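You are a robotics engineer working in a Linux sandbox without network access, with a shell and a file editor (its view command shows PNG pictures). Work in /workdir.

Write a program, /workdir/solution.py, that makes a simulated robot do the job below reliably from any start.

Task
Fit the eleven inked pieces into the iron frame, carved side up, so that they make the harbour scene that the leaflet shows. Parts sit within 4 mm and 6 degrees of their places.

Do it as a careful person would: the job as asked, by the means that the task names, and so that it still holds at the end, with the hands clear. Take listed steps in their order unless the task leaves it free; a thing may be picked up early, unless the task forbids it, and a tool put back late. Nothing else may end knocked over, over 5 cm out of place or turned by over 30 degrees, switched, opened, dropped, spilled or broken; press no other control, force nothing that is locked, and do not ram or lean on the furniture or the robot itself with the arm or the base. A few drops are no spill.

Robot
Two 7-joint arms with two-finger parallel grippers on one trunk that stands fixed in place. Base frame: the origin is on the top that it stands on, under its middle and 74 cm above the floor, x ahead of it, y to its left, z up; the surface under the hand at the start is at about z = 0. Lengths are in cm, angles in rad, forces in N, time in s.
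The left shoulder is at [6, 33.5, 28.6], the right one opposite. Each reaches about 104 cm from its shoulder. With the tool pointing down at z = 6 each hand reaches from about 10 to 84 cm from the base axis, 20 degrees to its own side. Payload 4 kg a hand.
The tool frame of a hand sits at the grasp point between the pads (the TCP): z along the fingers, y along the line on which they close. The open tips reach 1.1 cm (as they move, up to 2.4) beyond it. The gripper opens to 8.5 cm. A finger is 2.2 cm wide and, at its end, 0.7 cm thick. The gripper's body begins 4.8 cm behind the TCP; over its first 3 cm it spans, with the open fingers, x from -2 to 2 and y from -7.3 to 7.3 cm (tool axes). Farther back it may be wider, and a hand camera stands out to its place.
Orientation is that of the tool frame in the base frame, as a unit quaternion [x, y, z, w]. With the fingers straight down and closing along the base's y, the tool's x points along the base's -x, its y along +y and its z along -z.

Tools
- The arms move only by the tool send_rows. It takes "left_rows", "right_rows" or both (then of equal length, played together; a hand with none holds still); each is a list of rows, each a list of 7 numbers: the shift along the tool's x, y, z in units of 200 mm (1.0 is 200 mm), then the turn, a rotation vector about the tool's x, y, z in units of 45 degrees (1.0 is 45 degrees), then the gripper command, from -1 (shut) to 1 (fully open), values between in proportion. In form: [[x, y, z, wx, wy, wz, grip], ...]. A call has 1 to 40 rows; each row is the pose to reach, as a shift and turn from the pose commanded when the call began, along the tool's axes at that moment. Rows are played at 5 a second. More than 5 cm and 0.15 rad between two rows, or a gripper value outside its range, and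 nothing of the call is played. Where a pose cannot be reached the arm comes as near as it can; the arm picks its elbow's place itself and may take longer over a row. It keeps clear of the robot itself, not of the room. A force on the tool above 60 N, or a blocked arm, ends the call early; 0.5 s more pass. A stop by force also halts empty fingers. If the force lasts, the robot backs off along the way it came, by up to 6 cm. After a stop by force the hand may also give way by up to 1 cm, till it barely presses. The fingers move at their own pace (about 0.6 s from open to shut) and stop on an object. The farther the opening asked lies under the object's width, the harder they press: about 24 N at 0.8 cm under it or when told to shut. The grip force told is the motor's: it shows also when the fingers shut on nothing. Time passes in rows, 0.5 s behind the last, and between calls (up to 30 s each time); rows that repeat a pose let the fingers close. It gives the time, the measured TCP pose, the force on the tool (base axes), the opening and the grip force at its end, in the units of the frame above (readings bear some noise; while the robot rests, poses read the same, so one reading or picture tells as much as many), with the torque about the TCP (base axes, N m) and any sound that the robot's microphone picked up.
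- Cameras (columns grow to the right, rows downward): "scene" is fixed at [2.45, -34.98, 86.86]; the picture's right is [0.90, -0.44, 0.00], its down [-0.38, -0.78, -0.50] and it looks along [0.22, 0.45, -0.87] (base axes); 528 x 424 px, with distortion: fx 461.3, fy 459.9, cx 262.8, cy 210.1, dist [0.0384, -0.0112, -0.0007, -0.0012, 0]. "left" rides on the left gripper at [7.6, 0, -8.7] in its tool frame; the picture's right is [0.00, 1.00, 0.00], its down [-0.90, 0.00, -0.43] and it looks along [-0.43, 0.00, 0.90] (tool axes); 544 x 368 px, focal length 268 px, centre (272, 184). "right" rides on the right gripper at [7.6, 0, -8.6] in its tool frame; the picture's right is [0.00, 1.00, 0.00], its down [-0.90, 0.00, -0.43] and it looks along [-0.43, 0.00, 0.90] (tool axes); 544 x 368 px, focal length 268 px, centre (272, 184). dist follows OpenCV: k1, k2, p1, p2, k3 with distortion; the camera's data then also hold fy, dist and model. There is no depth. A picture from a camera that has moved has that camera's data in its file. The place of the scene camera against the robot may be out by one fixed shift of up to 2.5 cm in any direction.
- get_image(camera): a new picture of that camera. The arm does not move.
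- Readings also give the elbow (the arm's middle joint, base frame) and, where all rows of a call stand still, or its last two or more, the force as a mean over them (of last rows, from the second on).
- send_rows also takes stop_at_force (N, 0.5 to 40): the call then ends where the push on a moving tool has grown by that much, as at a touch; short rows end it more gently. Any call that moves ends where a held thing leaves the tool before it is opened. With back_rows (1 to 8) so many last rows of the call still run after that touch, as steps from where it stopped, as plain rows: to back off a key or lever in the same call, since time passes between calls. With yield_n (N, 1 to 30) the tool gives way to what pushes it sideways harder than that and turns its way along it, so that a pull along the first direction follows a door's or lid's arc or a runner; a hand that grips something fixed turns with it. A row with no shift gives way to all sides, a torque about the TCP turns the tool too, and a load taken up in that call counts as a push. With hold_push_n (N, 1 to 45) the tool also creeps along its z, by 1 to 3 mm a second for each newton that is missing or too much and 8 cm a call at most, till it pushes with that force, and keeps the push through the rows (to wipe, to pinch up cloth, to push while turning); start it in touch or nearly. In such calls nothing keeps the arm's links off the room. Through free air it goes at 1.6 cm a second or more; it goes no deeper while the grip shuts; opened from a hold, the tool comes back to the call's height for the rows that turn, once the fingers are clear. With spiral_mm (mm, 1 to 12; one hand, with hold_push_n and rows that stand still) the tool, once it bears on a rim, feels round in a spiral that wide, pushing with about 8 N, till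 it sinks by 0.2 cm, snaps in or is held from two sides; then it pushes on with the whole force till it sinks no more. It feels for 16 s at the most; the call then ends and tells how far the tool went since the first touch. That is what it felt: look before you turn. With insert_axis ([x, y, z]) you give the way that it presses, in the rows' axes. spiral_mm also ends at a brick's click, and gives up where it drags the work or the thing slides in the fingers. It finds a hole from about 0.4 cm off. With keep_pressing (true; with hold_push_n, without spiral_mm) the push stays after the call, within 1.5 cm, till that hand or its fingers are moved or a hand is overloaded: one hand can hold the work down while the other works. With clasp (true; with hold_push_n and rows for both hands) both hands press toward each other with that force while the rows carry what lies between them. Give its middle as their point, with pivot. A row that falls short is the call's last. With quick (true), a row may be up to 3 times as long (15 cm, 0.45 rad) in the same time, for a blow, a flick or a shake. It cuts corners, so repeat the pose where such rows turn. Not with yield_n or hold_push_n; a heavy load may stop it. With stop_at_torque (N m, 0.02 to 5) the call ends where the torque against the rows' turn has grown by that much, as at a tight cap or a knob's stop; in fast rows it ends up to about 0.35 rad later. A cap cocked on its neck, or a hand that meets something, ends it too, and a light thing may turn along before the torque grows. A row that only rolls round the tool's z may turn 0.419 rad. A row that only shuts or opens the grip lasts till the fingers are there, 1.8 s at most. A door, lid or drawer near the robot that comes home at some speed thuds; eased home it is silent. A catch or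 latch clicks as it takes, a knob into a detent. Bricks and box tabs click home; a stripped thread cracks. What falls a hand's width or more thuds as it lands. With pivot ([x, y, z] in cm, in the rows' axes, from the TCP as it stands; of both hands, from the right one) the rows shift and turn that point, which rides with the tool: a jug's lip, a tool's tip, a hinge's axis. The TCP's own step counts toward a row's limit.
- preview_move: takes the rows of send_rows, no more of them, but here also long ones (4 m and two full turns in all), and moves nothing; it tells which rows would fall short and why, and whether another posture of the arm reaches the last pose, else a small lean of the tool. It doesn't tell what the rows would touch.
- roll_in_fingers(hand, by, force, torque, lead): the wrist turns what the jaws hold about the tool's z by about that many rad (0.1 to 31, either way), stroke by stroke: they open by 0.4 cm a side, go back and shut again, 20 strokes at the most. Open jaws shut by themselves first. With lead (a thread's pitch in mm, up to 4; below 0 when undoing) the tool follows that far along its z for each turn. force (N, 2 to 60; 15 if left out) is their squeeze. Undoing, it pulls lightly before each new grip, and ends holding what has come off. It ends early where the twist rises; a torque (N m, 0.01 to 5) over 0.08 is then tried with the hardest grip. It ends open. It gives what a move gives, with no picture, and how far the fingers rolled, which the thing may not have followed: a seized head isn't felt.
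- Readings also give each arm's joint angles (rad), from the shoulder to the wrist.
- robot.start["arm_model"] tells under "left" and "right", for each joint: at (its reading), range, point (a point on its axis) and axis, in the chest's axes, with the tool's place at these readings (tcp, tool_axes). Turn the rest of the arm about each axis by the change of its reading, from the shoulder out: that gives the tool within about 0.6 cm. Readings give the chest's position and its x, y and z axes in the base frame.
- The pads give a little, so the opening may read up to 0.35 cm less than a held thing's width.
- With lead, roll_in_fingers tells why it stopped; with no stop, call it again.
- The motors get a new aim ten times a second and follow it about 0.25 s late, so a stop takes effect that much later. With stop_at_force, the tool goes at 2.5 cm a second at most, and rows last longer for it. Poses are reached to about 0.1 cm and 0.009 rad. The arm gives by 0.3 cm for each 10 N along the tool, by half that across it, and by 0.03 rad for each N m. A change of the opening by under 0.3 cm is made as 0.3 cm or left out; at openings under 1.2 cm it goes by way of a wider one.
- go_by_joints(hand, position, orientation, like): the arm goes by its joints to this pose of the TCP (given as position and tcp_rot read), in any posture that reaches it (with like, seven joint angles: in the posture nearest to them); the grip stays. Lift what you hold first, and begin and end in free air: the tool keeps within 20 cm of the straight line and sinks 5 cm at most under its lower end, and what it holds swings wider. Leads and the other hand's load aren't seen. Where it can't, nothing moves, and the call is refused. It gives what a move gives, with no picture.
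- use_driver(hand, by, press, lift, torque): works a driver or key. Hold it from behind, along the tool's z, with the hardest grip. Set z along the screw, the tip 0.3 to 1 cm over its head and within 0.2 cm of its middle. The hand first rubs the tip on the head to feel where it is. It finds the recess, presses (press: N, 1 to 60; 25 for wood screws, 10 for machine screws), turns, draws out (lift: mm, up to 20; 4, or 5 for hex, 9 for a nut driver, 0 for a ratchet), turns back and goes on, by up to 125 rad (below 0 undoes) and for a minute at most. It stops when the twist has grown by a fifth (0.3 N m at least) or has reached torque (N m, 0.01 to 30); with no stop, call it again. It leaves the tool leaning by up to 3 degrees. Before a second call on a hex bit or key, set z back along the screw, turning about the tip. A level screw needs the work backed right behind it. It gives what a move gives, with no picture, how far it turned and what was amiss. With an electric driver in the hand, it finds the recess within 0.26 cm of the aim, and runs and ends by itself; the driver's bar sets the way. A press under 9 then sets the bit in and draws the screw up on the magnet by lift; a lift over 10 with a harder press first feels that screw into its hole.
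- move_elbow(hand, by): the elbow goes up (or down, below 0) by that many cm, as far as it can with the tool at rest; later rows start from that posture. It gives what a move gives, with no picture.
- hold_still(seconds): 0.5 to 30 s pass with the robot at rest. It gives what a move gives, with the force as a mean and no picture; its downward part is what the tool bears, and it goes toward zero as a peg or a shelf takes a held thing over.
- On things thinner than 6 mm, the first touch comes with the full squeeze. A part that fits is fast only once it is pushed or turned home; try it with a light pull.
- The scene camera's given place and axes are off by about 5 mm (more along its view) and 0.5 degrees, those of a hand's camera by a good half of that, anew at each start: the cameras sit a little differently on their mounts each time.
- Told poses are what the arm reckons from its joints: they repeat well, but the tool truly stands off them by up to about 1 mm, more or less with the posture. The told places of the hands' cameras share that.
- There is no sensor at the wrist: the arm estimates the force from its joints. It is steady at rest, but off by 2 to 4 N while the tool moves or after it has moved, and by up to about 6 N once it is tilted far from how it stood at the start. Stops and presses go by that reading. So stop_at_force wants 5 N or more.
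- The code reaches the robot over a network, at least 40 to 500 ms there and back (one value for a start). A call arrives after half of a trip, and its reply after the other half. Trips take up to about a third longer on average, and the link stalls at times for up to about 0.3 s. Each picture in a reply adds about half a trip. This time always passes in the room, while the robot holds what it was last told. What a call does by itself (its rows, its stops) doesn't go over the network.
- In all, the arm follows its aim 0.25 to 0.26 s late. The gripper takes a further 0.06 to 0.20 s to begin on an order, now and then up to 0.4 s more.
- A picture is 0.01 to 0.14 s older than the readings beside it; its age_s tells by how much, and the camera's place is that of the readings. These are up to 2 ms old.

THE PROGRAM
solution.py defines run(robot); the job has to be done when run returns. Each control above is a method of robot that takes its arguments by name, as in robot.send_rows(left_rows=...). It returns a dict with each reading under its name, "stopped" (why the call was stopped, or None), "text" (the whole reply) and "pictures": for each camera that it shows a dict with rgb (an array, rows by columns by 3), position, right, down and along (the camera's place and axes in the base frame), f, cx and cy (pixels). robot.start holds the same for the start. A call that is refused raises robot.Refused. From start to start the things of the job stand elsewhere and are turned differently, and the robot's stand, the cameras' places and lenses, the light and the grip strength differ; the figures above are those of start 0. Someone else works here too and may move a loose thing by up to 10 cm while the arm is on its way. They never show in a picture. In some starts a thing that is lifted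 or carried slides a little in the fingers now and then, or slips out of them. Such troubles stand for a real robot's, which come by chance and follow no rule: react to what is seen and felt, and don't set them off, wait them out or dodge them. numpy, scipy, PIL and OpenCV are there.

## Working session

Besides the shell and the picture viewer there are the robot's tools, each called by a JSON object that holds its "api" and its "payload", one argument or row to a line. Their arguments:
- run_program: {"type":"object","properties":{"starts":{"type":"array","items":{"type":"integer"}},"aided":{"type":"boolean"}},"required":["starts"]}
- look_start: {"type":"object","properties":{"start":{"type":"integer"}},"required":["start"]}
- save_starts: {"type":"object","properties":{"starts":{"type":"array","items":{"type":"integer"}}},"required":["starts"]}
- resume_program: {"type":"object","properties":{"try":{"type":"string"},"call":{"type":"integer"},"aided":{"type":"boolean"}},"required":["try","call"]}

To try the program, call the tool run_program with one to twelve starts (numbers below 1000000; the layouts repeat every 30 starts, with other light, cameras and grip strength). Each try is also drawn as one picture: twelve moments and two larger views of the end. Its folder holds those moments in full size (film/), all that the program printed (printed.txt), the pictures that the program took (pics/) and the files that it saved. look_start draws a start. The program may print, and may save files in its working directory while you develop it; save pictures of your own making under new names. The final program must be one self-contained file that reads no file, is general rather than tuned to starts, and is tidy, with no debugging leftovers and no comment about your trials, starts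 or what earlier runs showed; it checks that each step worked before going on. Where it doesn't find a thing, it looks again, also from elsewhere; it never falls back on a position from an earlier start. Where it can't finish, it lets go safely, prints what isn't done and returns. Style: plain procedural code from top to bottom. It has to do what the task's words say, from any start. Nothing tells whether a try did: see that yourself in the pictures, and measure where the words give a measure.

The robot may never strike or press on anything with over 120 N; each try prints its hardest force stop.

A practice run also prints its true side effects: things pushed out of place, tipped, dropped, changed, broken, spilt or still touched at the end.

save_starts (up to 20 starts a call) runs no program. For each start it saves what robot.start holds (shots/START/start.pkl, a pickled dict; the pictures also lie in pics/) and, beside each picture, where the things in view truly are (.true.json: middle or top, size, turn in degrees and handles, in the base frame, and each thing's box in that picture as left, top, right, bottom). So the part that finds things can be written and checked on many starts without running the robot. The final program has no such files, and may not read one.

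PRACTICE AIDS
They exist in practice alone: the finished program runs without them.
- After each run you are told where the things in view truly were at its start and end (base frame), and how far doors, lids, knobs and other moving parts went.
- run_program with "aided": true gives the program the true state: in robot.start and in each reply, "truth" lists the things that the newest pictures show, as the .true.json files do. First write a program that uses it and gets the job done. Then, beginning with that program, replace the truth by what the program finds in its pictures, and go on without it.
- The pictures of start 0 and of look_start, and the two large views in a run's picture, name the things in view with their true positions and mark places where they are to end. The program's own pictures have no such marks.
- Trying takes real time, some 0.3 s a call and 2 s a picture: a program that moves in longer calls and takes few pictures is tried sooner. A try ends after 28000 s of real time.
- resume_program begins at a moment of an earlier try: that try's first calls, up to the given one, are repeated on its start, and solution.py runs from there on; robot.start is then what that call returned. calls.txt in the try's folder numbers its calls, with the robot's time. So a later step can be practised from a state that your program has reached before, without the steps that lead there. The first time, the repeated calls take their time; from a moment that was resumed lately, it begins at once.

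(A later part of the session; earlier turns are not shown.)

```bash
cd /workdir; cat dev/src/30_frame.py dev/src/35_pieces.py dev/src/37_upset.py dev/src/40_room.py
```

```text
# ---------------------------------------------------------------- finding the frame and what stands around it

def line_fields(views, grid, z):
    """What the views show on a level plane: dark lines, edges toward white, and the direction of any edge.

    Directions are complex numbers; that of an edge is squared, as it doesn't matter which side is brighter.
    """
    total, seen = np.zeros((3,) + grid.shape[:2], complex), np.zeros(grid.shape[:2])
    for view in views:
        image = cv2.GaussianBlur(np.log(view["rgb"] + 15), (0, 0), 0.8)
        flat, valid = from_above(view, grid, z, image)
        valid = cv2.erode(valid.astype(np.uint8), np.ones((7, 7)))
        dy, dx = np.gradient(flat, axis=(0, 1))
        rise = dx + 1j * dy
        dark = from_above(view, grid, z - 0.3, cv2.morphologyEx(image[..., 1], cv2.MORPH_BLACKHAT, np.ones((9, 9))))[0]
        whiter = gaussian_filter(rise[..., 2], 1.2)
        edge = gaussian_filter((rise ** 2).sum(2), 1.2) / (gaussian_filter((abs(rise) ** 2).sum(2), 1.2) + 0.003)
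        total += valid * np.array([gaussian_filter(dark / (dark + 0.15), 1), whiter / (abs(whiter) + 0.04), edge])
        seen += valid
    return total / np.maximum(seen, 1)


def sides(half, field, weight):
    corners = rectangle(half)
    return [(a, b, field, weight) for a, b in zip(corners, np.roll(corners, -1, 0))]


def search_shape(views, low, high, z, strokes, degrees):
    """The level pose at which strokes (from, to, field, weight) find most support in the views, and its score."""
    step = 0.2
    grid = plane_grid(low, high, step)
    fields = line_fields(views, grid, z)
    size = int(max(np.linalg.norm(stroke[:2], axis=1).max() for stroke in strokes) / step) + 1
    best, best_score = None, 0.0
    for angle in np.radians(degrees):
        T = pose(turn=(0, 0, angle))
        kernels = np.zeros((3, 2 * size + 1, 2 * size + 1), complex)
        for a, b, field, weight in strokes:
            spots = np.round(carry(T, at_height(np.linspace(a, b, 40)))[:, :2] / step).astype(int) + size
            outward = angle + np.arctan2(a[0] - b[0], b[1] - a[1])
            kernels[field, spots[:, 1], spots[:, 0]] += weight / 40 * np.exp(1j * field * outward)
        score = sum(correlate(part(field), part(kernel)) for field, kernel in zip(fields, kernels)
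                    for part in (np.real, np.imag) if part(kernel).any())
        for spot, best_score in peaks(score, 1, 1, best_score):
            best = pose((*grid[spot], z)) @ T
    return best, best_score


def search_frame(view):
    eye = view["pose"][:2, 3]
    strokes = sides(FRAME_HALF, EDGE, 1 / 16) + sides(POCKET_HALF, EDGE, 1 / 16) + sides(POCKET_HALF, DARK, 1 / 4)
    return search_shape([view], np.maximum(eye - 32, TABLE_LOW), np.minimum(eye + 32, TABLE_HIGH), RIM_TOP, strokes,
                        range(-180, 0, 3))


def frame_edges(view, frame, reach, covers=()):
    free = uncovered(view, covers)
    edges = np.vstack([find_edges(view, frame, rectangle(half), thick, reach, free, 40, rising=True)
                       for half, thick in ((FRAME_HALF, FRAME_THICK), (CHAMFER_HALF, 0))])
    return edges[(edges[:, 7] < 0.4) & (edges[:, 8] > 1.5)]


def fit_frame(view, guess, covers=()):
    """Pose of the frame near the guess, and the share of its visible outline that agrees with it."""
    frame = guess
    for reach in (5, 3, 1.5):
        edges = frame_edges(view, frame, reach, covers)
        for _ in range(4):
            frame = moved(frame, robust_step(*edge_misfit(view, frame, edges), 0.5 * reach, twist(inv(guess) @ frame),
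                                             [0.15, 0.15, 0.02, 0.002, 0.002, 0.01]))
    edges = frame_edges(view, frame, 4, covers)
    return frame, np.sum(np.abs(edge_misfit(view, frame, edges)[0]) < 0.9) / max(len(edges), 20)


def turned_like(frame, model):
    """The frame is the same both ways round: gives the way that agrees with the model."""
    return frame if frame[:3, 0] @ model[:3, 0] >= 0 else frame @ pose(turn=(0, 0, np.pi))


def fit_mount(views, sightings):
    """Solves for the camera's mounting error and the frame's pose from views in several directions."""
    hand, guess, frame = views[0]["hand"], sightings[0], sightings[0]
    for reach in (7, 5, 3, 2):
        edges = [frame_edges(view, turned_like(T, guess), reach) for view, T in zip(views, sightings)]
        for scale in (4, 2, 1, 0.5, 0.4):
            misfits, changes = [], []
            for view, found in zip(views, edges):
                misfit, by_frame = edge_misfit(view, frame, found)
                from_eye = np.c_[carry(inv(view["pose"]) @ frame, found[:, :3]), found[:, 3:]]
                misfits.append(misfit)
                changes.append(np.c_[-edge_misfit(view, view["pose"], from_eye)[1], by_frame])
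            step = robust_step(np.concatenate(misfits), np.vstack(changes), scale * reach,
                               np.r_[state["mount"][hand], twist(inv(guess) @ frame)],
                               [0.3, 0.3, 0.6, 0.003, 0.003, 0.003, 3, 3, 0.001, 0.01, 0.01, 0.2])
            state["mount"][hand] = state["mount"][hand] + step[:6]
            frame = moved(frame, step[6:])
            for view in views:
                remount(view)
        sightings = [frame] * len(views)
    return frame, np.mean(np.abs(np.concatenate(misfits)) < 0.6)


# ---------------------------------------------------------------- finding the pieces

def blurred(image, sigma):
    return cv2.GaussianBlur(image.astype(np.float32), (0, 0), sigma, borderType=cv2.BORDER_CONSTANT)


def pattern(image, mask, fine, coarse):
    """The image's detail within the mask, freed of shading."""
    near, far = (blurred(image * mask, sigma) / (blurred(mask, sigma) + 1e-4) for sigma in (fine, coarse))
    return near / (far + 1e-3) - 1


def fit_piece(view, name, guess, spread=LOOSE, blurs=(0.2, 0.12, 0.05), covers=()):
    """Pose of a piece near the guess from its carving and outline, and how well the carving matches (up to 1)."""
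    pixel = np.linalg.norm(guess[:3, 3] - view["pose"][:3, 3]) / view["f"]
    step = 0.05 if pixel < 0.07 else 0.1
    grid = plane_grid(OUTLINE[name].min(0), OUTLINE[name].max(0), step)
    points = at_height(grid.reshape(-1, 2))
    carving, inside = face(name, grid)
    carving = cv2.GaussianBlur(carving, (0, 0), 0.9 * pixel / step) + 0.6
    weak, strong = (view["rgb"][..., which(INK[name])] + 4 for which in (np.argmin, np.argmax))
    channels = weak, weak / strong  # The ratio of two colours is grainier, but shows no shadows.
    free = uncovered(view, covers)
    T, match = guess, 0.0
    for blur in blurs:
        reach = max(1.5, 1.5 * blur / pixel)
        for _ in range(5):
            pixels, change = pixel_shift(view, T, points)
            pixels = pixels.reshape(grid.shape)
            mask = (inside > 0.1 + blur) & (sample(free, pixels, cv2.INTER_NEAREST) > 0)
            if mask.sum() < 0.4 * (inside > 0.1 + blur).sum() or carry(inv(T), view["pose"][:3, 3])[2] < 3:
                return guess, 0.0
            images = [pattern(image, mask, blur / step, (2 * blur + 0.15) / step)
                      for image in (carving, *(sample(channel, pixels) for channel in channels))]
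            wanted, *images = ((image - image[mask].mean()) / (image[mask].std() + 1e-6) for image in images)
            matches = [float(np.mean((wanted * image)[mask])) for image in images]
            match, seen = max(matches), images[np.argmax(matches)]
            rise = np.dstack(np.gradient((wanted + seen) / 2, step)[::-1])[mask]
            change = change[mask.ravel()]
            by_step = np.einsum("ni,nij->nj", rise, np.linalg.solve(change[:, :, :2], change))
            weight = 1 / (pixel * np.sqrt(2 * np.mean(rise ** 2)))
            edges = find_edges(view, T, OUTLINE[name], PIECE_THICK, reach, free, 24)
            edges = edges[((edges[:, 7] < 0.5) | (edges[:, 7] > reach + 2)) & (edges[:, 8] > 5)]
            off_edge, by_edge = edge_misfit(view, T, edges)
            share = np.r_[np.full(mask.sum(), 300 / mask.sum()), np.where(edges[:, 7] < 0.5, 1, 0.3)]
            scale = np.r_[np.full(mask.sum(), 2 * weight), np.full(len(edges), 0.6 * reach)]
            misfit, change = np.r_[(wanted - seen)[mask] * weight, off_edge], np.vstack([by_step * weight, by_edge])
            T = moved(T, robust_step(misfit, change, scale, twist(inv(guess) @ T), spread, share))
    return T, match


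def chroma(rgb):
    logs = np.log(np.asarray(rgb, np.float32) + 8)
    return logs - logs.mean(-1, keepdims=True)


@lru_cache(maxsize=None)
def piece_kernels(name, angle, step):
    """What a turned piece looks like from above: its carving, and its ink against its surroundings."""
    local = plane_grid((-24 * step,) * 2, (24.5 * step,) * 2, step)
    carving, inside = face(name, local @ rot((0, 0, angle))[:2, :2])
    on, around = inside > 0, (inside < -0.1) & (inside > -0.9)
    marks = pattern(carving + 0.6, on, 0.8, 2.5) * (inside > 0.25)
    ink = on * (1 - carving)
    return ((marks - marks.sum() * on / on.sum()) / np.sqrt(np.sum(marks ** 2) * on.sum()),
            ink / ink.sum() - 0.6 * around / around.sum())


def piece_candidates(view, name, height=BOARD_TOP + PIECE_THICK - 0.3):
    """Level poses at which the view looks somewhat like the piece, as (score, pose)."""
    step, eye = 0.18, view["pose"][:3, 3]
    middle, reach = eye[:2] + 0.7 * eye[2] * view["pose"][:2, 2], 0.85 * eye[2]
    grid = plane_grid(np.maximum(middle - reach, TABLE_LOW), np.minimum(middle + reach, TABLE_HIGH), step)
    smooth = cv2.GaussianBlur(view["rgb"], (0, 0), 0.45 * step * view["f"] / eye[2])
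    flat, valid = from_above(view, grid, height, smooth)
    inked = np.exp(-np.sum((chroma(flat) - chroma(INK[name])) ** 2, 2) / 0.15) * valid
    detail = pattern(flat[..., np.argmin(INK[name])], valid, 0.7, 2.5) * valid
    detail /= np.sqrt(blurred(detail ** 2, 7)) + 0.03
    angles = np.radians(np.arange(0, 360, 10))
    scores = [sum(map(correlate, (detail, inked), piece_kernels(name, angle, step))) for angle in angles]
    scores, found = np.array(scores), []
    for (row, column), _ in peaks(scores.max(0), 3, 14, 0.4):
        close = scores[:, max(row - 4, 0):row + 5, max(column - 4, 0):column + 5]
        by_angle = close.max((1, 2))
        tops = np.flatnonzero((by_angle >= np.roll(by_angle, 1)) & (by_angle >= np.roll(by_angle, -1)))
        for k in sorted(tops, key=lambda k: -by_angle[k])[:3]:
            spot = np.add(np.unravel_index(close[k].argmax(), close[k].shape), (max(row - 4, 0), max(column - 4, 0)))
            found.append((float(by_angle[k]), pose((*grid[tuple(spot)], height), (0, 0, angles[k]))))
    return found


def is_upset(T):
    return slope(T) > 50


def beyond(T, half, point):
    """How far a point lies outside the rectangle at T, seen from above."""
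    return outside(rectangle(half), carry(inv(T), point)).max()


def grounds(point):
    """The heights of the surfaces that may be under this point."""
    pocket, frame = (beyond(state["frame"]["right"], half, point) for half in (POCKET_HALF, FRAME_HALF))
    board = beyond(state["room"]["board"], BOARD_HALF, point)
    fits = {RIM_TOP - POCKET_DEPTH: pocket < 0.5, RIM_TOP: pocket > -0.5 and frame < 0.5,
            BOARD_TOP: frame > -0.5 and board < 0.7, 0: frame > -0.5 and board > -0.7}
    return [height for height in fits if fits[height]]


def settled(view, name, T):
    """Makes the pose of a piece more exact by resting it on the known height of what it lies on."""
    flat = slope(T) < 5
    corners = carry(T, prism(name))
    foot = carry(T, (0, 0, -PIECE_THICK)) if flat else corners[corners[:, 2].argmin()]
    drop = min((height - foot[2] for height in grounds(foot)), key=lambda drop: abs(drop + 0.1))
    if not -0.7 < drop < 0.45:
        return T
    ray = T[:3, 3] - view["pose"][:3, 3]
    T = pose(ray * drop / ray[2]) @ T
    return fit_piece(view, name, pose(T[:3, 3], (0, 0, heading(T))), FLAT, (0.05,))[0] if flat else T


def track_piece(view, name, guess):
    """Pose of a piece that shows near the guess, or None."""
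    T, match = fit_piece(view, name, guess)
    return settled(view, name, T) if match > 0.8 and 1.6 < T[2, 3] < 6.2 else None


def search_piece(views, name):
    """Pose of a piece that shows in one of the views, or None."""
    found = [(score, T, view) for view in views for score, T in piece_candidates(view, name)]
    found.sort(key=lambda item: -item[0])
    leans = [(0.3, 0), (-0.3, 0), (0, 0.3), (0, -0.3)]
    tries = [(item, (0, 0)) for item in found[:12]] + [(item, lean) for item in found[:4] for lean in leans]
    best, best_match = None, 0.75
    for (_, guess, view), lean in tries:
        T, match = fit_piece(view, name, moved(guess, (0, 0, 0, *lean, 0)))
        if match > best_match and 1.6 < T[2, 3] < 6.2 and not is_upset(T):
            best, best_match = settled(view, name, T), match
        if best_match > 0.9:
            break
    return best


# ---------------------------------------------------------------- finding a piece that has tumbled over

@lru_cache
def surface(name):
    """Points all over a piece, each with its outward normal times the area it stands for."""
    u, v = (plane_grid((0.5, 0.5), (7, 7), 1).reshape(-1, 2).T / 7)[..., None]
    quads = prism(name)[[(0, 1, 2, 3), (7, 6, 5, 4)] + [(k, k + 4, (k + 1) % 4 + 4, (k + 1) % 4) for k in range(4)], :]
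    points = [(a * (1 - u) + b * u) * (1 - v) + (d * (1 - u) + c * u) * v for a, b, c, d in quads]
    return np.vstack(points), np.repeat([np.cross(c - a, d - b) / 2 / len(u) for a, b, c, d in quads], len(u), 0)


@lru_cache
def attitudes(name):
    """The ways to rest on a level surface, as (quarter turns from face up, pose against the spot under the middle)."""
    points, normals = (part.reshape(6, -1, 3).mean(1) for part in surface(name))
    found = []
    for turns, point, normal in zip((2, 0, 1, 1, 1, 1), points, normals):
        turn = Rotation.align_vectors([(0, 0, -1)], [normal])[0]
        found.append((turns, pose(-np.r_[turn.apply(points.mean(0))[:2], turn.apply(point)[2]], turn.as_rotvec())))
    return sorted(found, key=lambda item: item[0])


def evidence(view, name):
    """How much each pixel looks like bare wood of a piece, which is redder than the board, and like this one's ink."""
    rgb = cv2.GaussianBlur(view["rgb"], (0, 0), 1.0)
    free = uncovered(view, [(other, T) for other, T in state["pieces"].items() if other != name])
    redness = np.log((rgb[..., 0] + 4) / (rgb[..., 1] + 4))
    board = carry(state["room"]["board"], at_height(plane_grid(-BOARD_HALF, BOARD_HALF, 0.7).reshape(-1, 2)))
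    pixels = project(view, board)
    on_board = sample(redness, pixels)[sample(free, pixels, cv2.INTER_NEAREST) > 0]
    usual = np.percentile(on_board, 70) if len(on_board) > 100 else 0.18
    wood = np.clip((redness - usual - 0.048) / 0.025, -1, 1)
    ink = np.clip(1.5 - np.sum((chroma(rgb) - chroma(INK[name])) ** 2, 2) / 0.08, -0.1 - 0.9 * (wood > 0), 1)
    return cv2.GaussianBlur(np.dstack([wood, ink]) * free[..., None], (0, 0), 1.5).astype(np.float32)


def support(sights, name, poses):
    """For each pose, the evidence summed over the piece's area in the sights (view, evidence), and that area."""
    points, normals = (np.einsum("nij,mj->nmi", poses[:, :3, :3], part) for part in surface(name))
    points += poses[:, None, :3, 3]
    carved = surface(name)[0][:, 2] > -0.3
    total = area = 0
    for view, image in sights:
        rays = view["pose"][:3, 3] - points
        shown = np.maximum(0, np.sum(normals * rays, 2)) / np.linalg.norm(rays, axis=2)
        wood, ink = np.moveaxis(sample(image, project(view, points)), 2, 0)
        seen = shown * np.where(carved, ink, wood)
        total, area = total + seen.sum(1), area + np.abs(seen).sum(1)
    return total, area


def wood_spots(views, name):
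    """Where the views show bare wood that belongs to no known piece, the likeliest spot first."""
    grid = plane_grid(TABLE_LOW, TABLE_HIGH, 0.4)
    images = [evidence(view, name)[..., 0].copy() for view in views]
    layers = []
    for height in (2.5, 4, 5.5):
        flats, valid = np.swapaxes([from_above(view, grid, height, image) for view, image in zip(views, images)], 0, 1)
        layers.append(blurred(np.sum(np.maximum(flats, 0) * valid, 0) / (np.sum(abs(flats) * valid, 0) + 1), 2))
    spots = (np.r_[grid[spot], RIM_TOP] for spot, _ in peaks(np.max(layers, 0), 60, 10, 0.2))
    return [spot for spot in spots if beyond(state["room"]["board"], BOARD_HALF, spot) < 15
            and clearance(spot[None] + [0, 0, 3], ("frame", *ORDER)) > 1]


def climb(sights, name, T, level):
    """The best supported pose near T, with its support and area. If level, it only slides and turns on its ground."""
    sizes = np.array([1, 1, 0, 0, 0, 0.5] if level else [1, 1, 1, 0.5, 0.5, 0.5]) / 2
    for _ in range(20):
        middle = pose(carry(T, surface(name)[0].mean(0)))
        steps = np.vstack([np.diag(sizes), -np.diag(sizes), np.zeros(6)])
        scores = support(sights, name, np.array([moved(middle, step) for step in steps]) @ inv(middle) @ T)[0]
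        bend = np.maximum(2 * scores[12] - scores[:6] - scores[6:12], 1e-6)
        T = moved(middle, 0.6 * np.clip((scores[:6] - scores[6:12]) / (2 * bend), -1, 1) * sizes) @ inv(middle) @ T
        sizes *= 0.88
    return T, *np.ravel(support(sights, name, T[None]))


def track_solid(view, name, guess):
    """Pose of a tumbled piece that shows near the guess, or None. A guess that fits nearly as well is kept."""
    sights = [(view, evidence(view, name))]
    T, score, area = climb(sights, name, guess, True)
    if score <= 0.2 * area:
        return None
    return guess if support(sights, name, guess[None])[0][0] > score - 0.12 * area else T


def search_solid(views, name, spot, favoured):
    """Pose of a piece near the spot in any attitude, by its colours in several views, or None.

    A favoured pose, if there is one, is kept unless another fits much better.
    """
    sights = [(view, evidence(view, name)) for view in views]
    shifts = plane_grid((-1.6, -1.6), (1.7, 1.7), 0.8).reshape(-1, 2)
    starts = []
    for (_, attitude), ground, sector in product(attitudes(name), grounds(spot), range(4)):
        turns = [pose(turn=(0, 0, angle)) @ attitude for angle in np.radians(90 * sector + np.arange(0, 90, 15))]
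        poses = np.array([pose((*(spot[:2] + shift), ground)) @ T for T in turns for shift in shifts])
        scores = support(sights, name, poses)[0]
        starts.append((scores.max(), poses[scores.argmax()]))
    best, best_score = favoured, 3 * len(views)
    if favoured is not None:
        best_score = max(best_score, 1.25 * support(sights, name, favoured[None])[0][0])
    for (_, start), level in product(sorted(starts, key=lambda start: -start[0])[:12], (True, False)):
        T, score, area = climb(sights, name, start, level)
        score *= 1 if level else 0.93
        if score > max(best_score, 0.45 * area):
            best, best_score = T, score
    return best


# ---------------------------------------------------------------- the room

def search_room(views):
    """Poses of the board, the tub's rim and the leaflet's foot, each with its score."""
    ends = [(0, y * LEAFLET_HALF) for y in (-1.3, -1, 1, 1.3)]
    foot = [(a, b, WHITER, weight) for a, b, weight in zip(ends, ends[1:], (-0.25, 1, -0.25))]
    shapes = dict(board=(BOARD_TOP, sides(BOARD_HALF, EDGE, 1 / 4), range(-15, 16)),
                  tub=(TUB_TOP, sides(TUB_HALF, EDGE, 1 / 4), range(-90, 90, 3)), leaflet=(0.2, foot, range(-20, 21)))
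    return {name: search_shape(views, TABLE_LOW, TABLE_HIGH, *shape) for name, shape in shapes.items()}


def clearance(points, skip=()):
    """The least room between the points and the table, what stands on it and the robot's trunk and feet."""
    def over(T, outline, thick=np.inf):
        local = carry(inv(T), points)
        return np.max([outside(outline, local).max(1), local[:, 2], -thick - local[:, 2]], 0)

    room, (x, y, z) = state["room"], points.T
    rooms = [z]
    for column_x, column_y, radius, low, high in ROBOT_COLUMNS:
        rooms.append(np.max([np.hypot(x - column_x, y - column_y) - radius, low - z, z - high], 0))
    if "board" in room:
        board = room["board"]
        rooms += [over(board, rectangle(BOARD_HALF)), board[0, 3] + BACK_WALL - x, y - board[1, 3] + SIDE_WALL]
    if "tub" in room:
        tub = room["tub"]
        rooms += [over(tub, rectangle(TUB_HALF)) - 0.6, over(raised(tub, 3), rectangle(TUB_HALF - 3))]
    if "leaflet" in room:
        behind, along, up = carry(inv(room["leaflet"]), points).T
        in_front = (up - LEAFLET_RISE * behind) / np.hypot(1, LEAFLET_RISE)
        rooms.append(np.max([in_front, abs(along) - LEAFLET_HALF, up - LEAFLET_TOP], 0) - 0.6)
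    if state["frame"] and "frame" not in skip:
        frame, outline = state["frame"]["right"], rectangle(FRAME_HALF)
        in_pocket = -outside(rectangle(POCKET_HALF), carry(inv(frame), points)).max(1)
        rooms += [np.maximum(over(frame, outline), in_pocket), over(raised(frame, -POCKET_DEPTH), outline)]
    rooms += [over(T, OUTLINE[name], PIECE_THICK) for name, T in state["pieces"].items() if name not in skip]
    return np.min(rooms)
```

```bash
cd /workdir; cat dev/src/50_arms.py dev/src/60_survey.py
```

```text
# ---------------------------------------------------------------- the arms

def read(hand, what):
    return np.array(state["reading"][f"{hand}_{what}"], float)


def tool(hand):
    return pose(read(hand, "position"), Rotation.from_quat(read(hand, "tcp_rot")).as_rotvec())


def look(hand):
    state["looking"] = hand
    picture = state["robot"].get_image(camera=hand)["pictures"][hand]
    return make_view(picture, hand, tool(hand), float(read(hand, "finger_gap")))


def forward(hand, angles):
    """The tool's pose at these joint angles, with a point on each joint's axis and the axes."""
    model = state["model"][hand]
    R, shift, points, axes = np.eye(3), np.array(state["reading"]["chest position"], float), [], []
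    for point, axis, angle in zip(model["point"], model["axis"], angles - model["at"]):
        points.append(R @ point + shift)
        axes.append(R @ axis)
        R = R @ rot(axis * angle)
        shift = points[-1] - R @ point
    T = np.eye(4)
    T[:3, :3], T[:3, 3] = R @ model["tool_axes"].T, R @ model["tcp"] + shift
    return T, np.array(points), np.array(axes)


def posture(hand, T, like=None):
    """Joint angles that reach T with the elbow up and room to spare at each joint, or None."""
    shoulder, (low, high) = state["model"][hand]["point"][1], state["model"][hand]["range"].T
    bearing = -SIDE[hand] * np.arctan2(T[1, 3] - shoulder[1], T[0, 3] - shoulder[0])
    starts = [[bearing, 0.5, swing, 1.8, 0, 0.8, 0] for swing in (0, 0.4, -0.4)] if like is None else [like]
    for start in starts:
        angles = np.array(start, float)
        for _ in range(40):
            now, points, axes = forward(hand, angles)
            error = np.r_[(T[:3, 3] - now[:3, 3]) / 30, now[:3, :3] @ twist(inv(now) @ T)[3:], start[2] - angles[2]]
            if np.abs(error).max() < 1e-3:
                angles = (angles + np.pi) % (2 * np.pi) - np.pi
                if np.all((angles > low + 0.08) & (angles < high - 0.08)) and angles[3] > 0.35:
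                    return angles
                break
            change = np.vstack([np.cross(axes, now[:3, 3] - points).T / 30, axes.T, np.eye(7)[2]])
            step = np.linalg.solve(change.T @ change + 1e-4 * np.eye(7), change.T @ error)
            angles += step * min(1, 0.5 / np.abs(step).max())
    return None


def note_reply(hand, reply, target):
    """Keeps the readings and the commanded pose. Tells whether the hand got to the target."""
    state["reading"] = reply
    arrived = not reply["stopped"] and is_near(tool(hand), target, 0.3, 1.5)
    state["aim"][hand] = target if arrived else tool(hand)
    return arrived


def rows_to(hand, targets, pace):
    stops = [np.zeros(6)] + [twist(inv(state["aim"][hand]) @ target) for target in targets]
    legs = np.diff(stops, axis=0)
    counts = np.maximum(np.linalg.norm(legs[:, :3], axis=1) / pace, np.linalg.norm(legs[:, 3:], axis=1) / 0.1)
    counts = (counts * min(1, 35 / (counts.sum() + 1e-9))).astype(int) + 1
    steps = np.vstack([np.linspace(a, b, count + 1)[1:] for a, b, count in zip(stops, stops[1:], counts)])
    rows = np.c_[steps[:, :3] / 20, steps[:, 3:] / (np.pi / 4), np.full(len(steps), state["grip"][hand])]
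    return {f"{hand}_rows": rows.tolist()}


def glide(hand, *targets, pace=1.5, guard=None):
    """Moves the tool in straight lines, by so many cm a row. With a guard it stops at that force."""
    options = {} if guard is None else dict(stop_at_force=guard)
    return note_reply(hand, state["robot"].send_rows(**rows_to(hand, targets, pace), **options), targets[-1])


def in_reach(hand, target):
    return "every row is in reach" in state["robot"].preview_move(**rows_to(hand, [target], 1.5))["text"]


def set_gap(hand, gap):
    """Drives the fingers toward this opening and gives the one that they come to."""
    grip = float(np.clip(gap / 4.25 - 1, -1, 1))
    if abs(grip - state["grip"][hand]) > 0.01:
        state["grip"][hand] = grip
        glide(hand, state["aim"][hand], state["aim"][hand])
    return float(read(hand, "finger_gap"))


def room_along(hand, path, load):
    """The least room around the hand and its load at these poses. A load is (name, pose in the tool) or None."""
    points, skip = hand_points(round(float(read(hand, "finger_gap")), 1)), ()
    if load:
        points, skip = np.vstack([points, carry(load[1], fill(prism(load[0])))]), load[:1]
    return min(clearance(carry(T, points), skip) for T in path)


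def ways_to(hand, target, load):
    """Ways by the joints to the target, as (room, first pose, last pose, last angles), the lowest clear one first."""
    start, angles, ending = state["aim"][hand], read(hand, "joint angles"), posture(hand, target)
    least, tight = min(0.4, room_along(hand, [start], load) - 0.05), []
    for height in (0, 8, 10, 13, 17, 22) if ending is not None else ():
        first, last = (raised(T, max(0, height - T[2, 3])) for T in (start, target))
        ends = posture(hand, first, angles) if height > start[2, 3] else angles, posture(hand, last, ending)
        if ends[0] is None or ends[1] is None or 0 < height <= min(start[2, 3], target[2, 3]):
            continue
        path = [forward(hand, q)[0] for q in np.linspace(*ends, int(np.abs(ends[1] - ends[0]).max() / 0.1) + 8)]
        path += [T + share * (end - T) for T, end in ((start, first), (target, last)) for share in (0.3, 0.7)]
        room = room_along(hand, path, load)
        if room > 1.2:
            yield room, first, last, ends[1]
        elif room > least:
            tight.append((room, first, last, ends[1]))
    yield from sorted(tight, key=lambda way: -way[0] - way[1][2, 3] / 100)


def swing(hand, target, angles):
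    """Goes to the target by the joints, into the posture nearest to these angles."""
    reply = state["robot"].go_by_joints(hand=hand, position=target[:3, 3].tolist(), like=angles.tolist(),
                                        orientation=Rotation.from_matrix(target[:3, :3]).as_quat().tolist())
    return note_reply(hand, reply, target)


def is_short_way(hand, target, load):
    """Whether the target is near, also for the joints, and the straight line to it is no tighter than its ends."""
    start, angles = state["aim"][hand], read(hand, "joint angles")
    ending = posture(hand, target, angles) if is_near(start, target, 12, 25) else None
    if ending is None or np.abs(ending - angles).max() > 1:
        return False
    rooms = [room_along(hand, [moved(start, step)], load) for step in np.linspace(0, twist(inv(start) @ target), 12)]
    return min(rooms) > min(1.2, rooms[0], max(rooms[-1], 0.45)) - 0.05


def travel(hand, target, load=None):
    """Takes the hand to the target: straight if that is a short way, else by the joints."""
    if is_short_way(hand, target, load):
        return glide(hand, target)
    for _, first, last, angles in ways_to(hand, target, load):
        if not is_near(first, state["aim"][hand], 0.1) and not glide(hand, first):
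            return False
        with suppress(state["robot"].Refused):
            return swing(hand, last, angles) and (is_near(last, target, 0.1) or glide(hand, target))
    return False


def park(hand, places=PARK):
    rest = pointing_down(places[hand], 90 * SIDE[hand])
    return is_near(tool(hand), rest, 1) or travel(hand, rest)


def draw_in(hand):
    """Raises the elbow and folds the arm, if a plain change of posture would lift the wrist toward the wall shelf."""
    rest = pointing_down(PARK[hand], 90 * SIDE[hand])
    ending = posture(hand, rest)
    heights = [forward(hand, angles)[1][5, 2] for angles in np.linspace(read(hand, "joint angles"), ending, 20)]
    if max(heights) > max(heights[0], heights[-1]) + 2:
        with suppress(state["robot"].Refused):
            note_reply(hand, state["robot"].move_elbow(hand=hand, by=20), state["aim"][hand])
            folded = np.where([0, 1, 0, 1, 1, 1, 0], ending, read(hand, "joint angles"))
            swing(hand, forward(hand, folded)[0], folded)
        travel(hand, rest)


def make_way(hand, target):
    """Parks the other hand, farther off if this one is to work near it."""
    other = "left" if hand == "right" else "right"
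    near = target[1, 3] * SIDE[other] > 18 or is_near(tool(other), pointing_down(FAR_PARK[other]), 1)
    return near and park(other, FAR_PARK) or park(other)


def bring(hand, target):
    """Takes an empty hand to the target, after the other one has made way."""
    return make_way(hand, target) and travel(hand, target)


# ---------------------------------------------------------------- looking around

def sweep(hand, shift=0):
    """Views of this hand's half of the table, taken from the middle outward."""
    views = []
    for share, x in zip((0, 1 / 3, 2 / 3), (35, 29, 35)):
        if bring(hand, pointing_down((x + shift, share * PARK[hand][1], 26), 90 * SIDE[hand])):
            views.append(look(hand))
    park(hand)
    return views + [look(hand)]


def look_at(hand, T, degrees, height, leans=(0, 12, -12)):
    """Brings the hand's camera over a thing from that direction and gives its view, or None."""
    for lean in leans:
        target = pointing_down(T[:3, 3], degrees * SIDE[hand]) @ pose(turn=(0, np.radians(lean), 0))
        if bring(hand, moved(target, (-1, 0, -height, 0, 0, 0))):
            return look(hand)
    return None


def calibrate(hand, rough):
    """Measures the camera's mounting error on the frame, and the frame as this arm reckons it."""
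    views, sightings = [], []
    for degrees in (70, 160, 250, 320):
        view = look_at(hand, rough, degrees, 15)
        T, score = search_frame(view) if view else (None, 0)
        if score > 0.55 and is_near(T, rough, 4):
            views.append(view)
            sightings.append(turned_like(T, rough))
    if len(views) < 3:
        return False
    frame, _ = fit_mount(views, sightings)
    views += filter(None, [look_at(hand, frame, degrees, 7) for degrees in (270, 90)])
    frame, agreement = fit_mount(views, [frame] * len(views))
    if agreement < 0.55:
        state["mount"][hand] = np.zeros(6)
        return False
    state["frame"][hand] = frame
    return True


def survey():
    """Finds the frame, the things around it and the pieces. Tells whether the work can begin."""
    for hand in SIDE:
        draw_in(hand)
    views = []
    for shift in (0, -4, 4):
        views += sweep("left", shift) + sweep("right", shift)
        state["room"] = {name: T for name, (T, score) in search_room(views).items() if score > 0.4}
        rough, score = max(map(search_frame, views), key=lambda found: found[1])
        if score > 0.6 and len(state["room"]) == 3 or shift > 0:
            break
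    if score < 0.5 or "board" not in state["room"]:
        return False
    if not all(calibrate(hand, rough) or calibrate(hand, rough) for hand in ("right", "left")):
        return False
    views = [remount(view) for view in views]
    state["room"].update((name, T) for name, (T, score) in search_room(views).items() if score > 0.4)
    for name in ORDER:
        note_piece(name, search_piece(views, name))
    return True


def note_piece(name, T):
    """Keeps where a piece was seen, or forgets it if it wasn't. Tells which."""
    state["pieces"].pop(name, None)
    if T is not None:
        state["pieces"][name] = T
    return T is not None


def see_piece(view, name):
    """Looks for a piece where it was, then in the whole view."""
    known = state["pieces"].get(name)
    T = None if known is None else track_piece(view, name, known)
    if T is None:
        T = search_piece([view], name)
    if T is None and known is not None and is_upset(known):
        T = track_solid(view, name, known)
    return note_piece(name, T)


def review(hand, name):
    """Looks where a piece lies now and gives its pose or None. Brings the others in plain view up to date, too."""
    view = look(hand)
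    for other, known in list(state["pieces"].items()):
        corners = carry(known, at_height(OUTLINE[other]))
        distance = np.linalg.norm(known[:3, 3] - view["pose"][:3, 3])
        in_view = distance < 32 and sample(view["free"], project(view, corners), cv2.INTER_NEAREST).all()
        if other != name and in_view and not is_upset(known):
            if not see_piece(view, other) or distance > 21 and is_near(state["pieces"][other], known, 0.6):
                note_piece(other, known)
    see_piece(view, name)
    return state["pieces"].get(name)


def move_frame(hand, frame):
    """Keeps a new pose of the frame. If it has moved, so have the pieces in it and the other arm's frame."""
    change = frame @ inv(state["frame"][hand])
    if not is_near(frame, state["frame"][hand], 0.35, 1.5):
        state["frame"] = {side: change @ T for side, T in state["frame"].items()}
        state["pieces"].update((name, change @ state["pieces"][name]) for name in state["seated"])
    state["frame"][hand] = frame


def see_frame(view, covers=()):
    """Finds the frame where it was, else by the pieces in it, else by its outline. Tells whether it did."""
    known = state["frame"][view["hand"]]
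    covers = [*covers, *((name, T) for name, T in state["pieces"].items() if name not in dict(covers))]

    def guesses():
        yield known
        for name in state["seated"][::-1][:4]:
            T = search_piece([view], name)
            if T is not None:
                yield pose((*carry(T, [*-HOME[name], 0])[:2], RIM_TOP), (0, 0, heading(T)))
        T, score = search_frame(view)
        if score > 0.5:
            yield turned_like(T, known)

    for guess in guesses():
        frame, agreement = fit_frame(view, guess, covers)
        if agreement > 0.55:
            move_frame(view["hand"], frame)
            return True
    return False


def inspect(name, spot):
    """Looks closely from several sides at a spot where the piece may lie in any attitude. Tells whether it does."""
    views = []
    for hand, degrees in product(sorted(SIDE, key=lambda side: -SIDE[side] * spot[1]), (60, 180, 300, 120, 240)):
        if len(views) < 3:
            views += filter(None, [look_at(hand, pose(spot), degrees, 9, (-20, 0, 20))])
    T = search_solid(views, name, spot, search_piece(views, name)) if len(views) > 1 else None
    for view in views if T is not None and is_upset(T) else ():
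        exact = track_piece(view, name, T)
        if exact is not None:
            return note_piece(name, exact)
    return note_piece(name, T)


def note_loose(views):
    """Keeps the loose pieces that these views show in new places."""
    for name in ORDER:
        upset = name in state["pieces"] and is_upset(state["pieces"][name])
        T = None if upset or name in state["seated"] else search_piece(views, name)
        if T is not None and (name not in state["pieces"] or not is_near(T, state["pieces"][name], 0.6)):
            note_piece(name, T)


def look_around(hand):
    """Looks from higher up at the loose pieces near the hand."""
    set_gap(hand, 8.5)
    here = state["aim"][hand]
    bring(hand, pointing_down((*np.clip(here[:2, 3], (28, -36), (40, 42)), 22), np.degrees(heading(here)) + 180))
    note_loose([look(hand)])


def look_for(name):
    """Looks for a lost piece from higher up, then all over the table, then wherever bare wood shows."""
    hands = sorted(SIDE, key=lambda hand: hand != state["looking"])
    look_around(hands[0])
    for shift in (0, -6, 4):
        if name in state["pieces"] or state["searches"] >= SEARCHES:
            break
        state["searches"] += 1
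        views = []
        for hand in hands:
            if name not in state["pieces"]:
                set_gap(hand, 8.5)
                seen = sweep(hand, shift)
                note_loose(seen)
                views += seen
        for spot in wood_spots(views, name)[:3]:
            if name not in state["pieces"]:
                inspect(name, spot)
    return name in state["pieces"]
```

```bash
cd /workdir; cat dev/src/70_plan.py dev/src/80_act.py
```

```text
# ---------------------------------------------------------------- choosing grasps

def home(hand, name):
    return state["frame"][hand] @ pose((*HOME[name], PIECE_THICK - POCKET_DEPTH))


def back(T, distance=STAND_OFF):
    return moved(T, (0, 0, -distance, 0, 0, 0))


def flatness(grasp):
    """The cost of holding the tool nearly level."""
    return max(0.0, 135 - slope(grasp)) / 4


def landings(name, load, gap, spare):
    """The attitudes in which a piece that is held like this can be set down with so much room under the hand."""
    grasps = ((turns, attitude, attitude @ inv(load)) for turns, attitude in attitudes(name))
    return [(turns, T) for turns, T, grasp in grasps if carry(grasp, hand_points(gap))[:, 2].min() > spare]


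@lru_cache
def holds(name):
    """Ways to take a piece by two opposite sides, from its carved face or from its back, the cheapest first.

    "regrasps" tells how often it must be set down after such a hold. Only a shallow, upright hold on the parallel
    sides can put it in place, and between two holds it can be turned over by a quarter at the most.
    """
    left_top, left_bottom, right_bottom, right_top = OUTLINE[name][:, 0]
    slant = np.arctan((left_top - left_bottom + right_top - right_bottom) / 2 / PIECE_DEPTH)
    ways = [(SHALLOW, 0, 0, 1.4, 0), (SHALLOW - 0.25, 0, 0, 1.4, 0), (SHALLOW, 0, 0, 0.8, 0),
            *product([DEEP], (0, 12, -12, 24, -24, 36, 48, 60, 78, 96), (0, 12, -12), [1.6], [0]),
            *product([DEEP], (0, 48, 60, 78, 96), (0, 12, -12), [1.6], [1.2])]
    points, found = fill(prism(name), 25), []
    for key in product((False, True), (0, 180, 90, 270), ways):
        under, turn, (depth, lean, tilt, spare, aside) = key
        across, sine = turn % 180 > 0, np.sin(np.radians(lean))
        tips = pose((OUTLINE[name][:, 0].mean(), 0, -PIECE_THICK * under), (0, 0, -slant * across))
        tips = tips @ pose(turn=(np.pi * under, 0, 0)) @ pointing_down((0, 0, 0.65 * abs(sine) - depth), turn)
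        tips, leaning = moved(tips, (0.7 * sine - aside, 0, 0, 0, 0, 0)), pose(turn=(0, np.radians(lean), 0))
        x, y, z = carry(inv(tips @ leaning), points).T
        between = y[(abs(x) < 1.1) & (z < 0)]
        width, middle = np.ptp(between), (between.min() + between.max()) / 2
        # A piece that is taken at a tilt comes square with the pads as they shut.
        grasp, square = (back(moved(tips, (0, middle, 0, angle, 0, 0)) @ leaning, tip_reach(width))
                         for angle in (np.radians(tilt), 0))
        for turns, attitude in landings(name, inv(square), round(width, 1), 0.4)[:1]:
            regrasps = 1 + turns if under or across or depth == DEEP else 0
            cost = 12 * regrasps + flatness(attitude @ square) + 2 * across + abs(lean - 3) / 12 + abs(tilt) / 4
            cost += 4 * (DEEP - depth) + 4 * (1.6 - spare) + 2 * aside
            found.append(dict(key=key, tool=grasp, load=inv(square), width=width, regrasps=regrasps, cost=cost,
                              gap=round(min(width + spare + 0.8 * (regrasps > 1), 8.5), 1)))
    return sorted(found, key=lambda hold: hold["cost"])


def room_for(hold, name, T):
    """The least room around the hand as it comes down on the piece at T and shuts. Arriving takes some more."""
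    grasp = T @ hold["tool"]
    opened, shut = hand_points(hold["gap"]), hand_points(round(hold["width"], 1))
    close = np.vstack([carry(grasp, opened), carry(back(grasp, 2), opened), carry(grasp, shut)])
    return min(clearance(close, (name,)), clearance(carry(back(grasp), opened), (name,)) - 0.4)


def postures(hand, grasp):
    """Joint angles at a grasp, if the arm also reaches the poses above it and behind it; else None."""
    angles = posture(hand, back(grasp))
    if angles is None or any(posture(hand, T, angles) is None for T in (grasp, raised(grasp, 2))):
        return None
    return angles


def effort(hand, name, T, hold):
    """How awkward a hold on the piece at T is for this arm; infinite if it can't do it."""
    def strain(angles):
        return 4 * max(0.0, abs(angles[3] - 1.6) - 0.7)

    angles = postures(hand, T @ hold["tool"])
    if angles is None:
        return np.inf
    total = 0.2 * np.abs(angles - read(hand, "joint angles")).max() + strain(angles)
    if hold["regrasps"]:
        return total
    placing = home(hand, name) @ hold["tool"]
    there = postures(hand, placing)
    if there is None or clearance(carry(placing, hand_points(PIECE_DEPTH + 0.7)), ("frame", *ORDER)) < 0.3:
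        return np.inf
    return total + 0.5 * np.abs(there - angles).max() + strain(there)


def best_grasp(name, T, shunned=(), regrasps=3):
    """The cheapest (hand, hold) for the piece at T with so many regrasps at the most, or None."""
    best, best_cost = None, np.inf
    for hold in holds(name):
        if hold["cost"] < best_cost and hold["regrasps"] <= regrasps and slope(T @ hold["tool"]) > 110:
            room = room_for(hold, name, T)
            for hand in SIDE:
                cost = hold["cost"] + flatness(T @ hold["tool"]) + 6 * max(0.0, 0.6 - room)
                if room > 0.08 and cost < best_cost and (hand, hold["key"]) not in shunned:
                    cost += effort(hand, name, T, hold)
                    if cost < best_cost:
                        best, best_cost = (hand, hold), cost
    return best


def resting_places(hand, name, load):
    """Poses on the open board to leave the held piece in: as far face up as can be, the nearest first."""
    now = tool(hand) @ load
    spots = carry(state["room"]["board"], at_height(plane_grid(4 - BOARD_HALF, BOARD_HALF - 3.9, 2).reshape(-1, 2)))
    disc = np.array([(r * np.cos(a), r * np.sin(a), 0.9) for r in (0, 2.5, 4.8) for a in np.arange(0, 6.28, 0.4)])
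    towards = (now[:3, 3] + state["frame"][hand][:3, 3]) / 2
    spots = sorted((spot for spot in spots if clearance(spot + disc, (name,)) > 0.85),
                   key=lambda spot: np.linalg.norm(spot - towards))
    width = float(read(hand, "finger_gap"))
    hold = dict(tool=inv(load), width=width, gap=round(width + 1.2, 1))
    across = pose(turn=(0, 0, np.pi / 2))
    for turns, attitude in landings(name, load, hold["gap"], 0.15):
        angle = heading(tool(hand) @ across) - heading(attitude @ hold["tool"] @ across)
        for spot in spots[:80]:
            for turn in (0, 45, -45, 90, -90, 135, -135, 180):
                T = pose(spot, (0, 0, angle + np.radians(turn))) @ attitude
                if room_for(hold, name, T) > 0.15 and postures(hand, T @ hold["tool"]) is not None:
                    if best_grasp(name, T, regrasps=turns):
                        yield T
                        break


# ---------------------------------------------------------------- handling a piece

def holding(hand):
    """Whether something keeps the fingers apart."""
    return read(hand, "finger_gap") > 4.25 * (state["grip"][hand] + 1) + 0.3


def lower(hand):
    """Goes straight down till the hand or its load touches something."""
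    glide(hand, raised(state["aim"][hand], 1 - state["aim"][hand][2, 3]), pace=0.4, guard=GUARD)


def let_go(hand, wider=1.0):
    set_gap(hand, read(hand, "finger_gap") + wider)
    glide(hand, back(state["aim"][hand], 2), back(state["aim"][hand], STAND_OFF + 1))


def see_load(view, name, load):
    """Pose of the held piece in the tool, also if it has slid or swung a little, or None."""
    for shift, turn in ((0, 0), (0, 0.3), (0, -0.3), (0.6, 0), (-0.6, 0), (0, 0.6), (0, -0.6)):
        guess = pose((shift, 0, 2), (0, turn, 0)) @ pose((0, 0, -2)) @ load
        T, match = fit_piece(view, name, view["tool"] @ guess, HELD)
        if match > 0.85:
            return inv(view["tool"]) @ T @ state["bias"]
    return None


def pick(hand, name, hold):
    """Takes the piece from the stand-off. Gives its pose in the tool, or None."""
    T = state["pieces"][name]
    grasp = T @ hold["tool"]
    if not (glide(hand, back(grasp, 2.5)) and glide(hand, grasp, pace=0.5, guard=GUARD)):
        glide(hand, back(state["aim"][hand], 3), back(grasp))
        return None
    if abs(set_gap(hand, hold["width"] - 1.3) - hold["width"]) > 0.7:
        set_gap(hand, hold["gap"])
        glide(hand, back(grasp))
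        return None
    load, state["bias"] = inv(tool(hand)) @ grasp @ hold["load"], np.eye(4)
    if not hold["regrasps"] and slope(T) < 0.5:
        # While the piece still lies at its known height, a look tells how far the camera misjudges its distance.
        view = look(hand)
        seen = see_load(view, name, load)
        if seen is not None:
            load = inv(view["tool"]) @ settled(view, name, view["tool"] @ seen)
            state["bias"] = pose((inv(seen) @ load)[:3, 3])
    glide(hand, raised(grasp, 0.4), raised(grasp, 1.5), back(raised(grasp, 1.5), 3.5), pace=1.0)
    return load if holding(hand) else None


def take(name):
    """Finds a piece, wherever it has been moved to, and lifts it. Gives (hand, hold, load) or None."""
    shunned, known, misses = set(), None, 0
    for _ in range(14):
        if name not in state["pieces"] and not look_for(name):
            return None
        if known is None or not is_near(state["pieces"][name], known, 1.5, 12):
            shunned, misses = set(), 0
        known = state["pieces"][name]
        choice = best_grasp(name, known, shunned)
        if choice is None:
            return None
        hand, hold = choice
        shunned.add((hand, hold["key"]))
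        if not bring(hand, back(known @ hold["tool"])):
            continue
        set_gap(hand, hold["gap"])
        T = review(hand, name)
        if T is None:
            misses += 1
            if misses > 1:
                inspect(name, known[:3, 3])
        elif is_near(T, known, 1.5, 12) and room_for(hold, name, T) > 0.05 and in_reach(hand, T @ hold["tool"]):
            load = pick(hand, name, hold)
            if load is not None:
                return hand, hold, load
            after = review(hand, name)
            if after is None or not is_near(after, T, 0.3, 5):
                shunned.clear()
            else:
                look_around(hand)
    return None


def set_down(hand, name, load):
    """Leaves the held piece on the open board."""
    def looked_at(load):
        seen = see_load(look(hand), name, load)
        return load if seen is None else seen

    load = looked_at(load)
    for T in islice(resting_places(hand, name, load), 6):
        arrived = make_way(hand, T) and travel(hand, raised(T, 4.5) @ inv(load), (name, load))
        if not holding(hand):
            return
        if arrived:
            load = looked_at(load)
            if glide(hand, raised(T, 1.5) @ inv(load)):
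                glide(hand, raised(T, 0.05) @ inv(load), pace=0.3, guard=GUARD)
                break
    else:
        lower(hand)
    note_piece(name, tool(hand) @ load)
    let_go(hand)


def off_home(hand, name):
    """Pose of a piece against its place."""
    return inv(home(hand, name)) @ state["pieces"][name]


def is_seated(hand, name):
    off = off_home(hand, name)
    return np.hypot(*off[:2, 3]) < 0.35 and abs(off[2, 3]) < 0.1 and slope(off) < 1 and abs(heading(off)) < 0.08


def is_displaced(name):
    return not is_near(state["pieces"][name], home(state["looking"], name), 0.6, 8)


def entry_shift(hand, name):
    """How far from its place, along the frame's axes, a piece comes down so as to miss those already there."""
    shift = np.zeros(2)
    for axis, way, spare in ((0, 1, 0.35), (1, -1, 0.25)):
        behind, ahead = [0], []
        for other in state["seated"]:
            step = HOME[other] - HOME[name]
            if abs(step[0]) < 7 and abs(step[1]) < 5 and (step[1] != 0) == axis:
                corners = at_height(OUTLINE[other])
                offs = way * (carry(off_home(hand, other), corners) - corners)[:, axis]
                if way * step[axis] < 0:
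                    behind.append(offs.max())
                else:
                    ahead.append(offs.min())
        shift[axis] = way * ((max(behind[1:] or behind) + min(ahead)) / 2 if ahead else max(behind) + spare)
    return shift


def place(hand, name, load):
    """Puts the held piece in its place. Tells whether it was let go there; if not, it may still be held."""
    for _ in range(3):
        hover = moved(home(hand, name), (*entry_shift(hand, name), 4, 0, 0, 0))
        if not travel(hand, hover @ inv(load), (name, load)) or not holding(hand):
            return False
        view = look(hand)
        load = see_load(view, name, load)
        if load is None or not see_frame(view, [(name, view["tool"] @ load)]):
            return False
        if is_near(view["tool"] @ load, raised(home(hand, name), 4), 1.5, 10):
            break
    tips = carry(inv(load), [(x, y, tip_reach(PIECE_DEPTH)) for x in (-1.1, 1.1) for y in (-2.8, 2.8)])
    depth = -tips[:, 2].min()
    if depth > SHALLOW + 0.35:
        return False

    def at(sideways, height):
        return moved(home(hand, name), (sideways[0] - 0.02, sideways[1] + 0.02, height, 0, 0, 0)) @ inv(load)

    # The piece comes down beside its neighbours, closes up to them above the rim, and is let go
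    # before the fingertips would touch the next row.
    shift, over_rim = entry_shift(hand, name), max(POCKET_DEPTH + 0.2, depth + 0.25)
    release = depth + 0.15 if any(HOME[other][1] != HOME[name][1] for other in state["seated"]) else 0.1
    if not (glide(hand, at(shift, 3.0))
            and glide(hand, at(shift, over_rim), at((0, 0), over_rim), at((0, 0), release), pace=0.25, guard=GUARD)):
        glide(hand, raised(state["aim"][hand], 4))
        return False
    note_piece(name, home(hand, name))
    let_go(hand, 0.7)
    return True


def pushes(hand, name):
    """Tool poses (from, to) that push a piece toward its place by a side that sticks out, the farthest out first."""
    outline, off = OUTLINE[name], off_home(hand, name)
    corners = carry(off, prism(name))
    excess = outside(outline, corners).max(0)
    for side in np.argsort(-excess):
        a, b = outline[side], outline[(side + 1) % 4]
        along = (b - a) / np.linalg.norm(b - a)
        top = (corners[side, 2] + corners[(side + 1) % 4, 2]) / 2
        for height, aside, facing in product((-0.9, 0.25), (0, 0.6, -0.6), (0, 180)):
            spot = (a + b) / 2 + along * (off[:2, 3] @ along + aside)
            wall = home(hand, name) @ pose((*spot, height), (0, 0, np.arctan2(-along[0], along[1])))
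            path = [wall @ pointing_down((out + 1.1, 0, tip_reach(0)), facing) for out in (excess[side] + 0.5, 0)]
            if excess[side] > 0.12 and top > height + 0.4:
                room = min(clearance(carry(T, hand_points(0)), (name,)) for T in (back(path[0]), *path))
                if room > 0.12 and postures(hand, path[0]) is not None:
                    yield path


def nudge(name):
    """Pushes a piece that lies a little off its place with the shut fingers. Tells whether it did."""
    off = off_home("right", name)
    if np.hypot(*off[:2, 3]) > 2.2 or abs(heading(off)) > 0.4 or off[2, 3] > 1.5 or slope(off) > 35:
        return False
    for hand in ("right", "left"):
        for start, end in pushes(hand, name):
            if bring(hand, back(start)):
                set_gap(hand, 0)
                if glide(hand, back(start, 2.5)) and glide(hand, start, pace=0.4, guard=GUARD):
                    glide(hand, end, pace=0.2, guard=GUARD)
                    glide(hand, start)
                glide(hand, back(start, STAND_OFF + 2))
                set_gap(hand, 8.5)
                review(hand, name)
                return True
    return False


# ---------------------------------------------------------------- the job

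def move_piece(name, fitting):
    """Takes a piece to its place if it is to be fitted and the hold allows it, else to the open board."""
    taken = take(name)
    if taken is None:
        return False
    hand, hold, load = taken
    if not (fitting and not hold["regrasps"] and place(hand, name, load)) and holding(hand):
        set_down(hand, name, load)
    return review(hand, name) is not None or look_for(name)


def other_loose(name):
    return {other: T for other, T in state["pieces"].items() if other != name and other not in state["seated"]}


def clear_frame(name):
    """Takes any other loose piece off the frame."""
    for other, T in other_loose(name).items():
        if beyond(state["frame"]["right"], POCKET_HALF, T[:3, 3]) < 2.5 and not is_seated("right", other):
            move_piece(other, False)


def make_room(name):
    """Takes away the nearest piece that lies in the way of the fingers. Tells whether it did."""
    spot = state["pieces"][name][:3, 3]
    distances = sorted((np.linalg.norm(T[:3, 3] - spot), other) for other, T in other_loose(name).items())
    return any(move_piece(other, False) for distance, other in distances if distance < 9)


def advance(name, pushing):
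    """Does one thing that gets a piece on toward its place. Tells whether there was anything to do."""
    clear_frame(name)
    if name not in state["pieces"]:
        return look_for(name)
    if pushing and nudge(name) or move_piece(name, True):
        return True
    return name in state["pieces"] and (nudge(name) or make_room(name))


def check_scene():
    """Looks at the whole frame and keeps which pieces sit in their places."""
    good, loose = set(), other_loose(None)
    set_gap("right", 8.5)
    for degrees in (150, 240, 60):
        view = look_at("right", state["frame"]["right"], degrees, 12)
        if view and see_frame(view):
            unsure = [name for name in ORDER if name not in good]
            good.update(name for name in unsure if see_piece(view, name) and is_seated("right", name))
        if len(good) == len(ORDER):
            break
    state["pieces"] = loose | state["pieces"]
    state["seated"] = [name for name in ORDER if name in good]


def missing():
    return [name for name in ORDER if name not in state["seated"]]


def work():
    """Fits the pieces in the leaflet's order. Checks the whole scene at the end, and when something is amiss."""
    for _ in range(5):
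        steps = dict.fromkeys(ORDER, 0)
        while missing() and not any(map(is_displaced, state["seated"])):
            name = missing()[0]
            steps[name] += 1
            if name in state["pieces"] and is_seated(state["looking"], name):
                state["seated"].append(name)
            elif steps[name] > 15 or not advance(name, steps[name] % 5 > 0):
                break
        check_scene()
        if not missing():
            return


def run(robot):
    start = robot.start
    state.update(robot=robot, reading=start, room={}, frame={}, pieces={}, seated=[], grip=dict.fromkeys(SIDE, 1.0),
                 bias=np.eye(4), searches=0, mount={hand: np.zeros(6) for hand in SIDE},
                 model={hand: {key: np.array(start["arm_model"][hand][key], float)
                               for key in ("at", "range", "point", "axis", "tcp", "tool_axes")} for hand in SIDE})
    state["aim"] = {hand: tool(hand) for hand in SIDE}
    try:
        if survey():
            work()
        else:
            print("The frame was not found.")
    except robot.Refused as refusal:
        print("The robot refused a move:", refusal)
    for hand in SIDE:
        if holding(hand):
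            lower(hand)
            let_go(hand)
        park(hand)
    if missing():
        print("Not done. These pieces are not in place:", ", ".join(missing()))
    else:
        print("All pieces are in place.")
```

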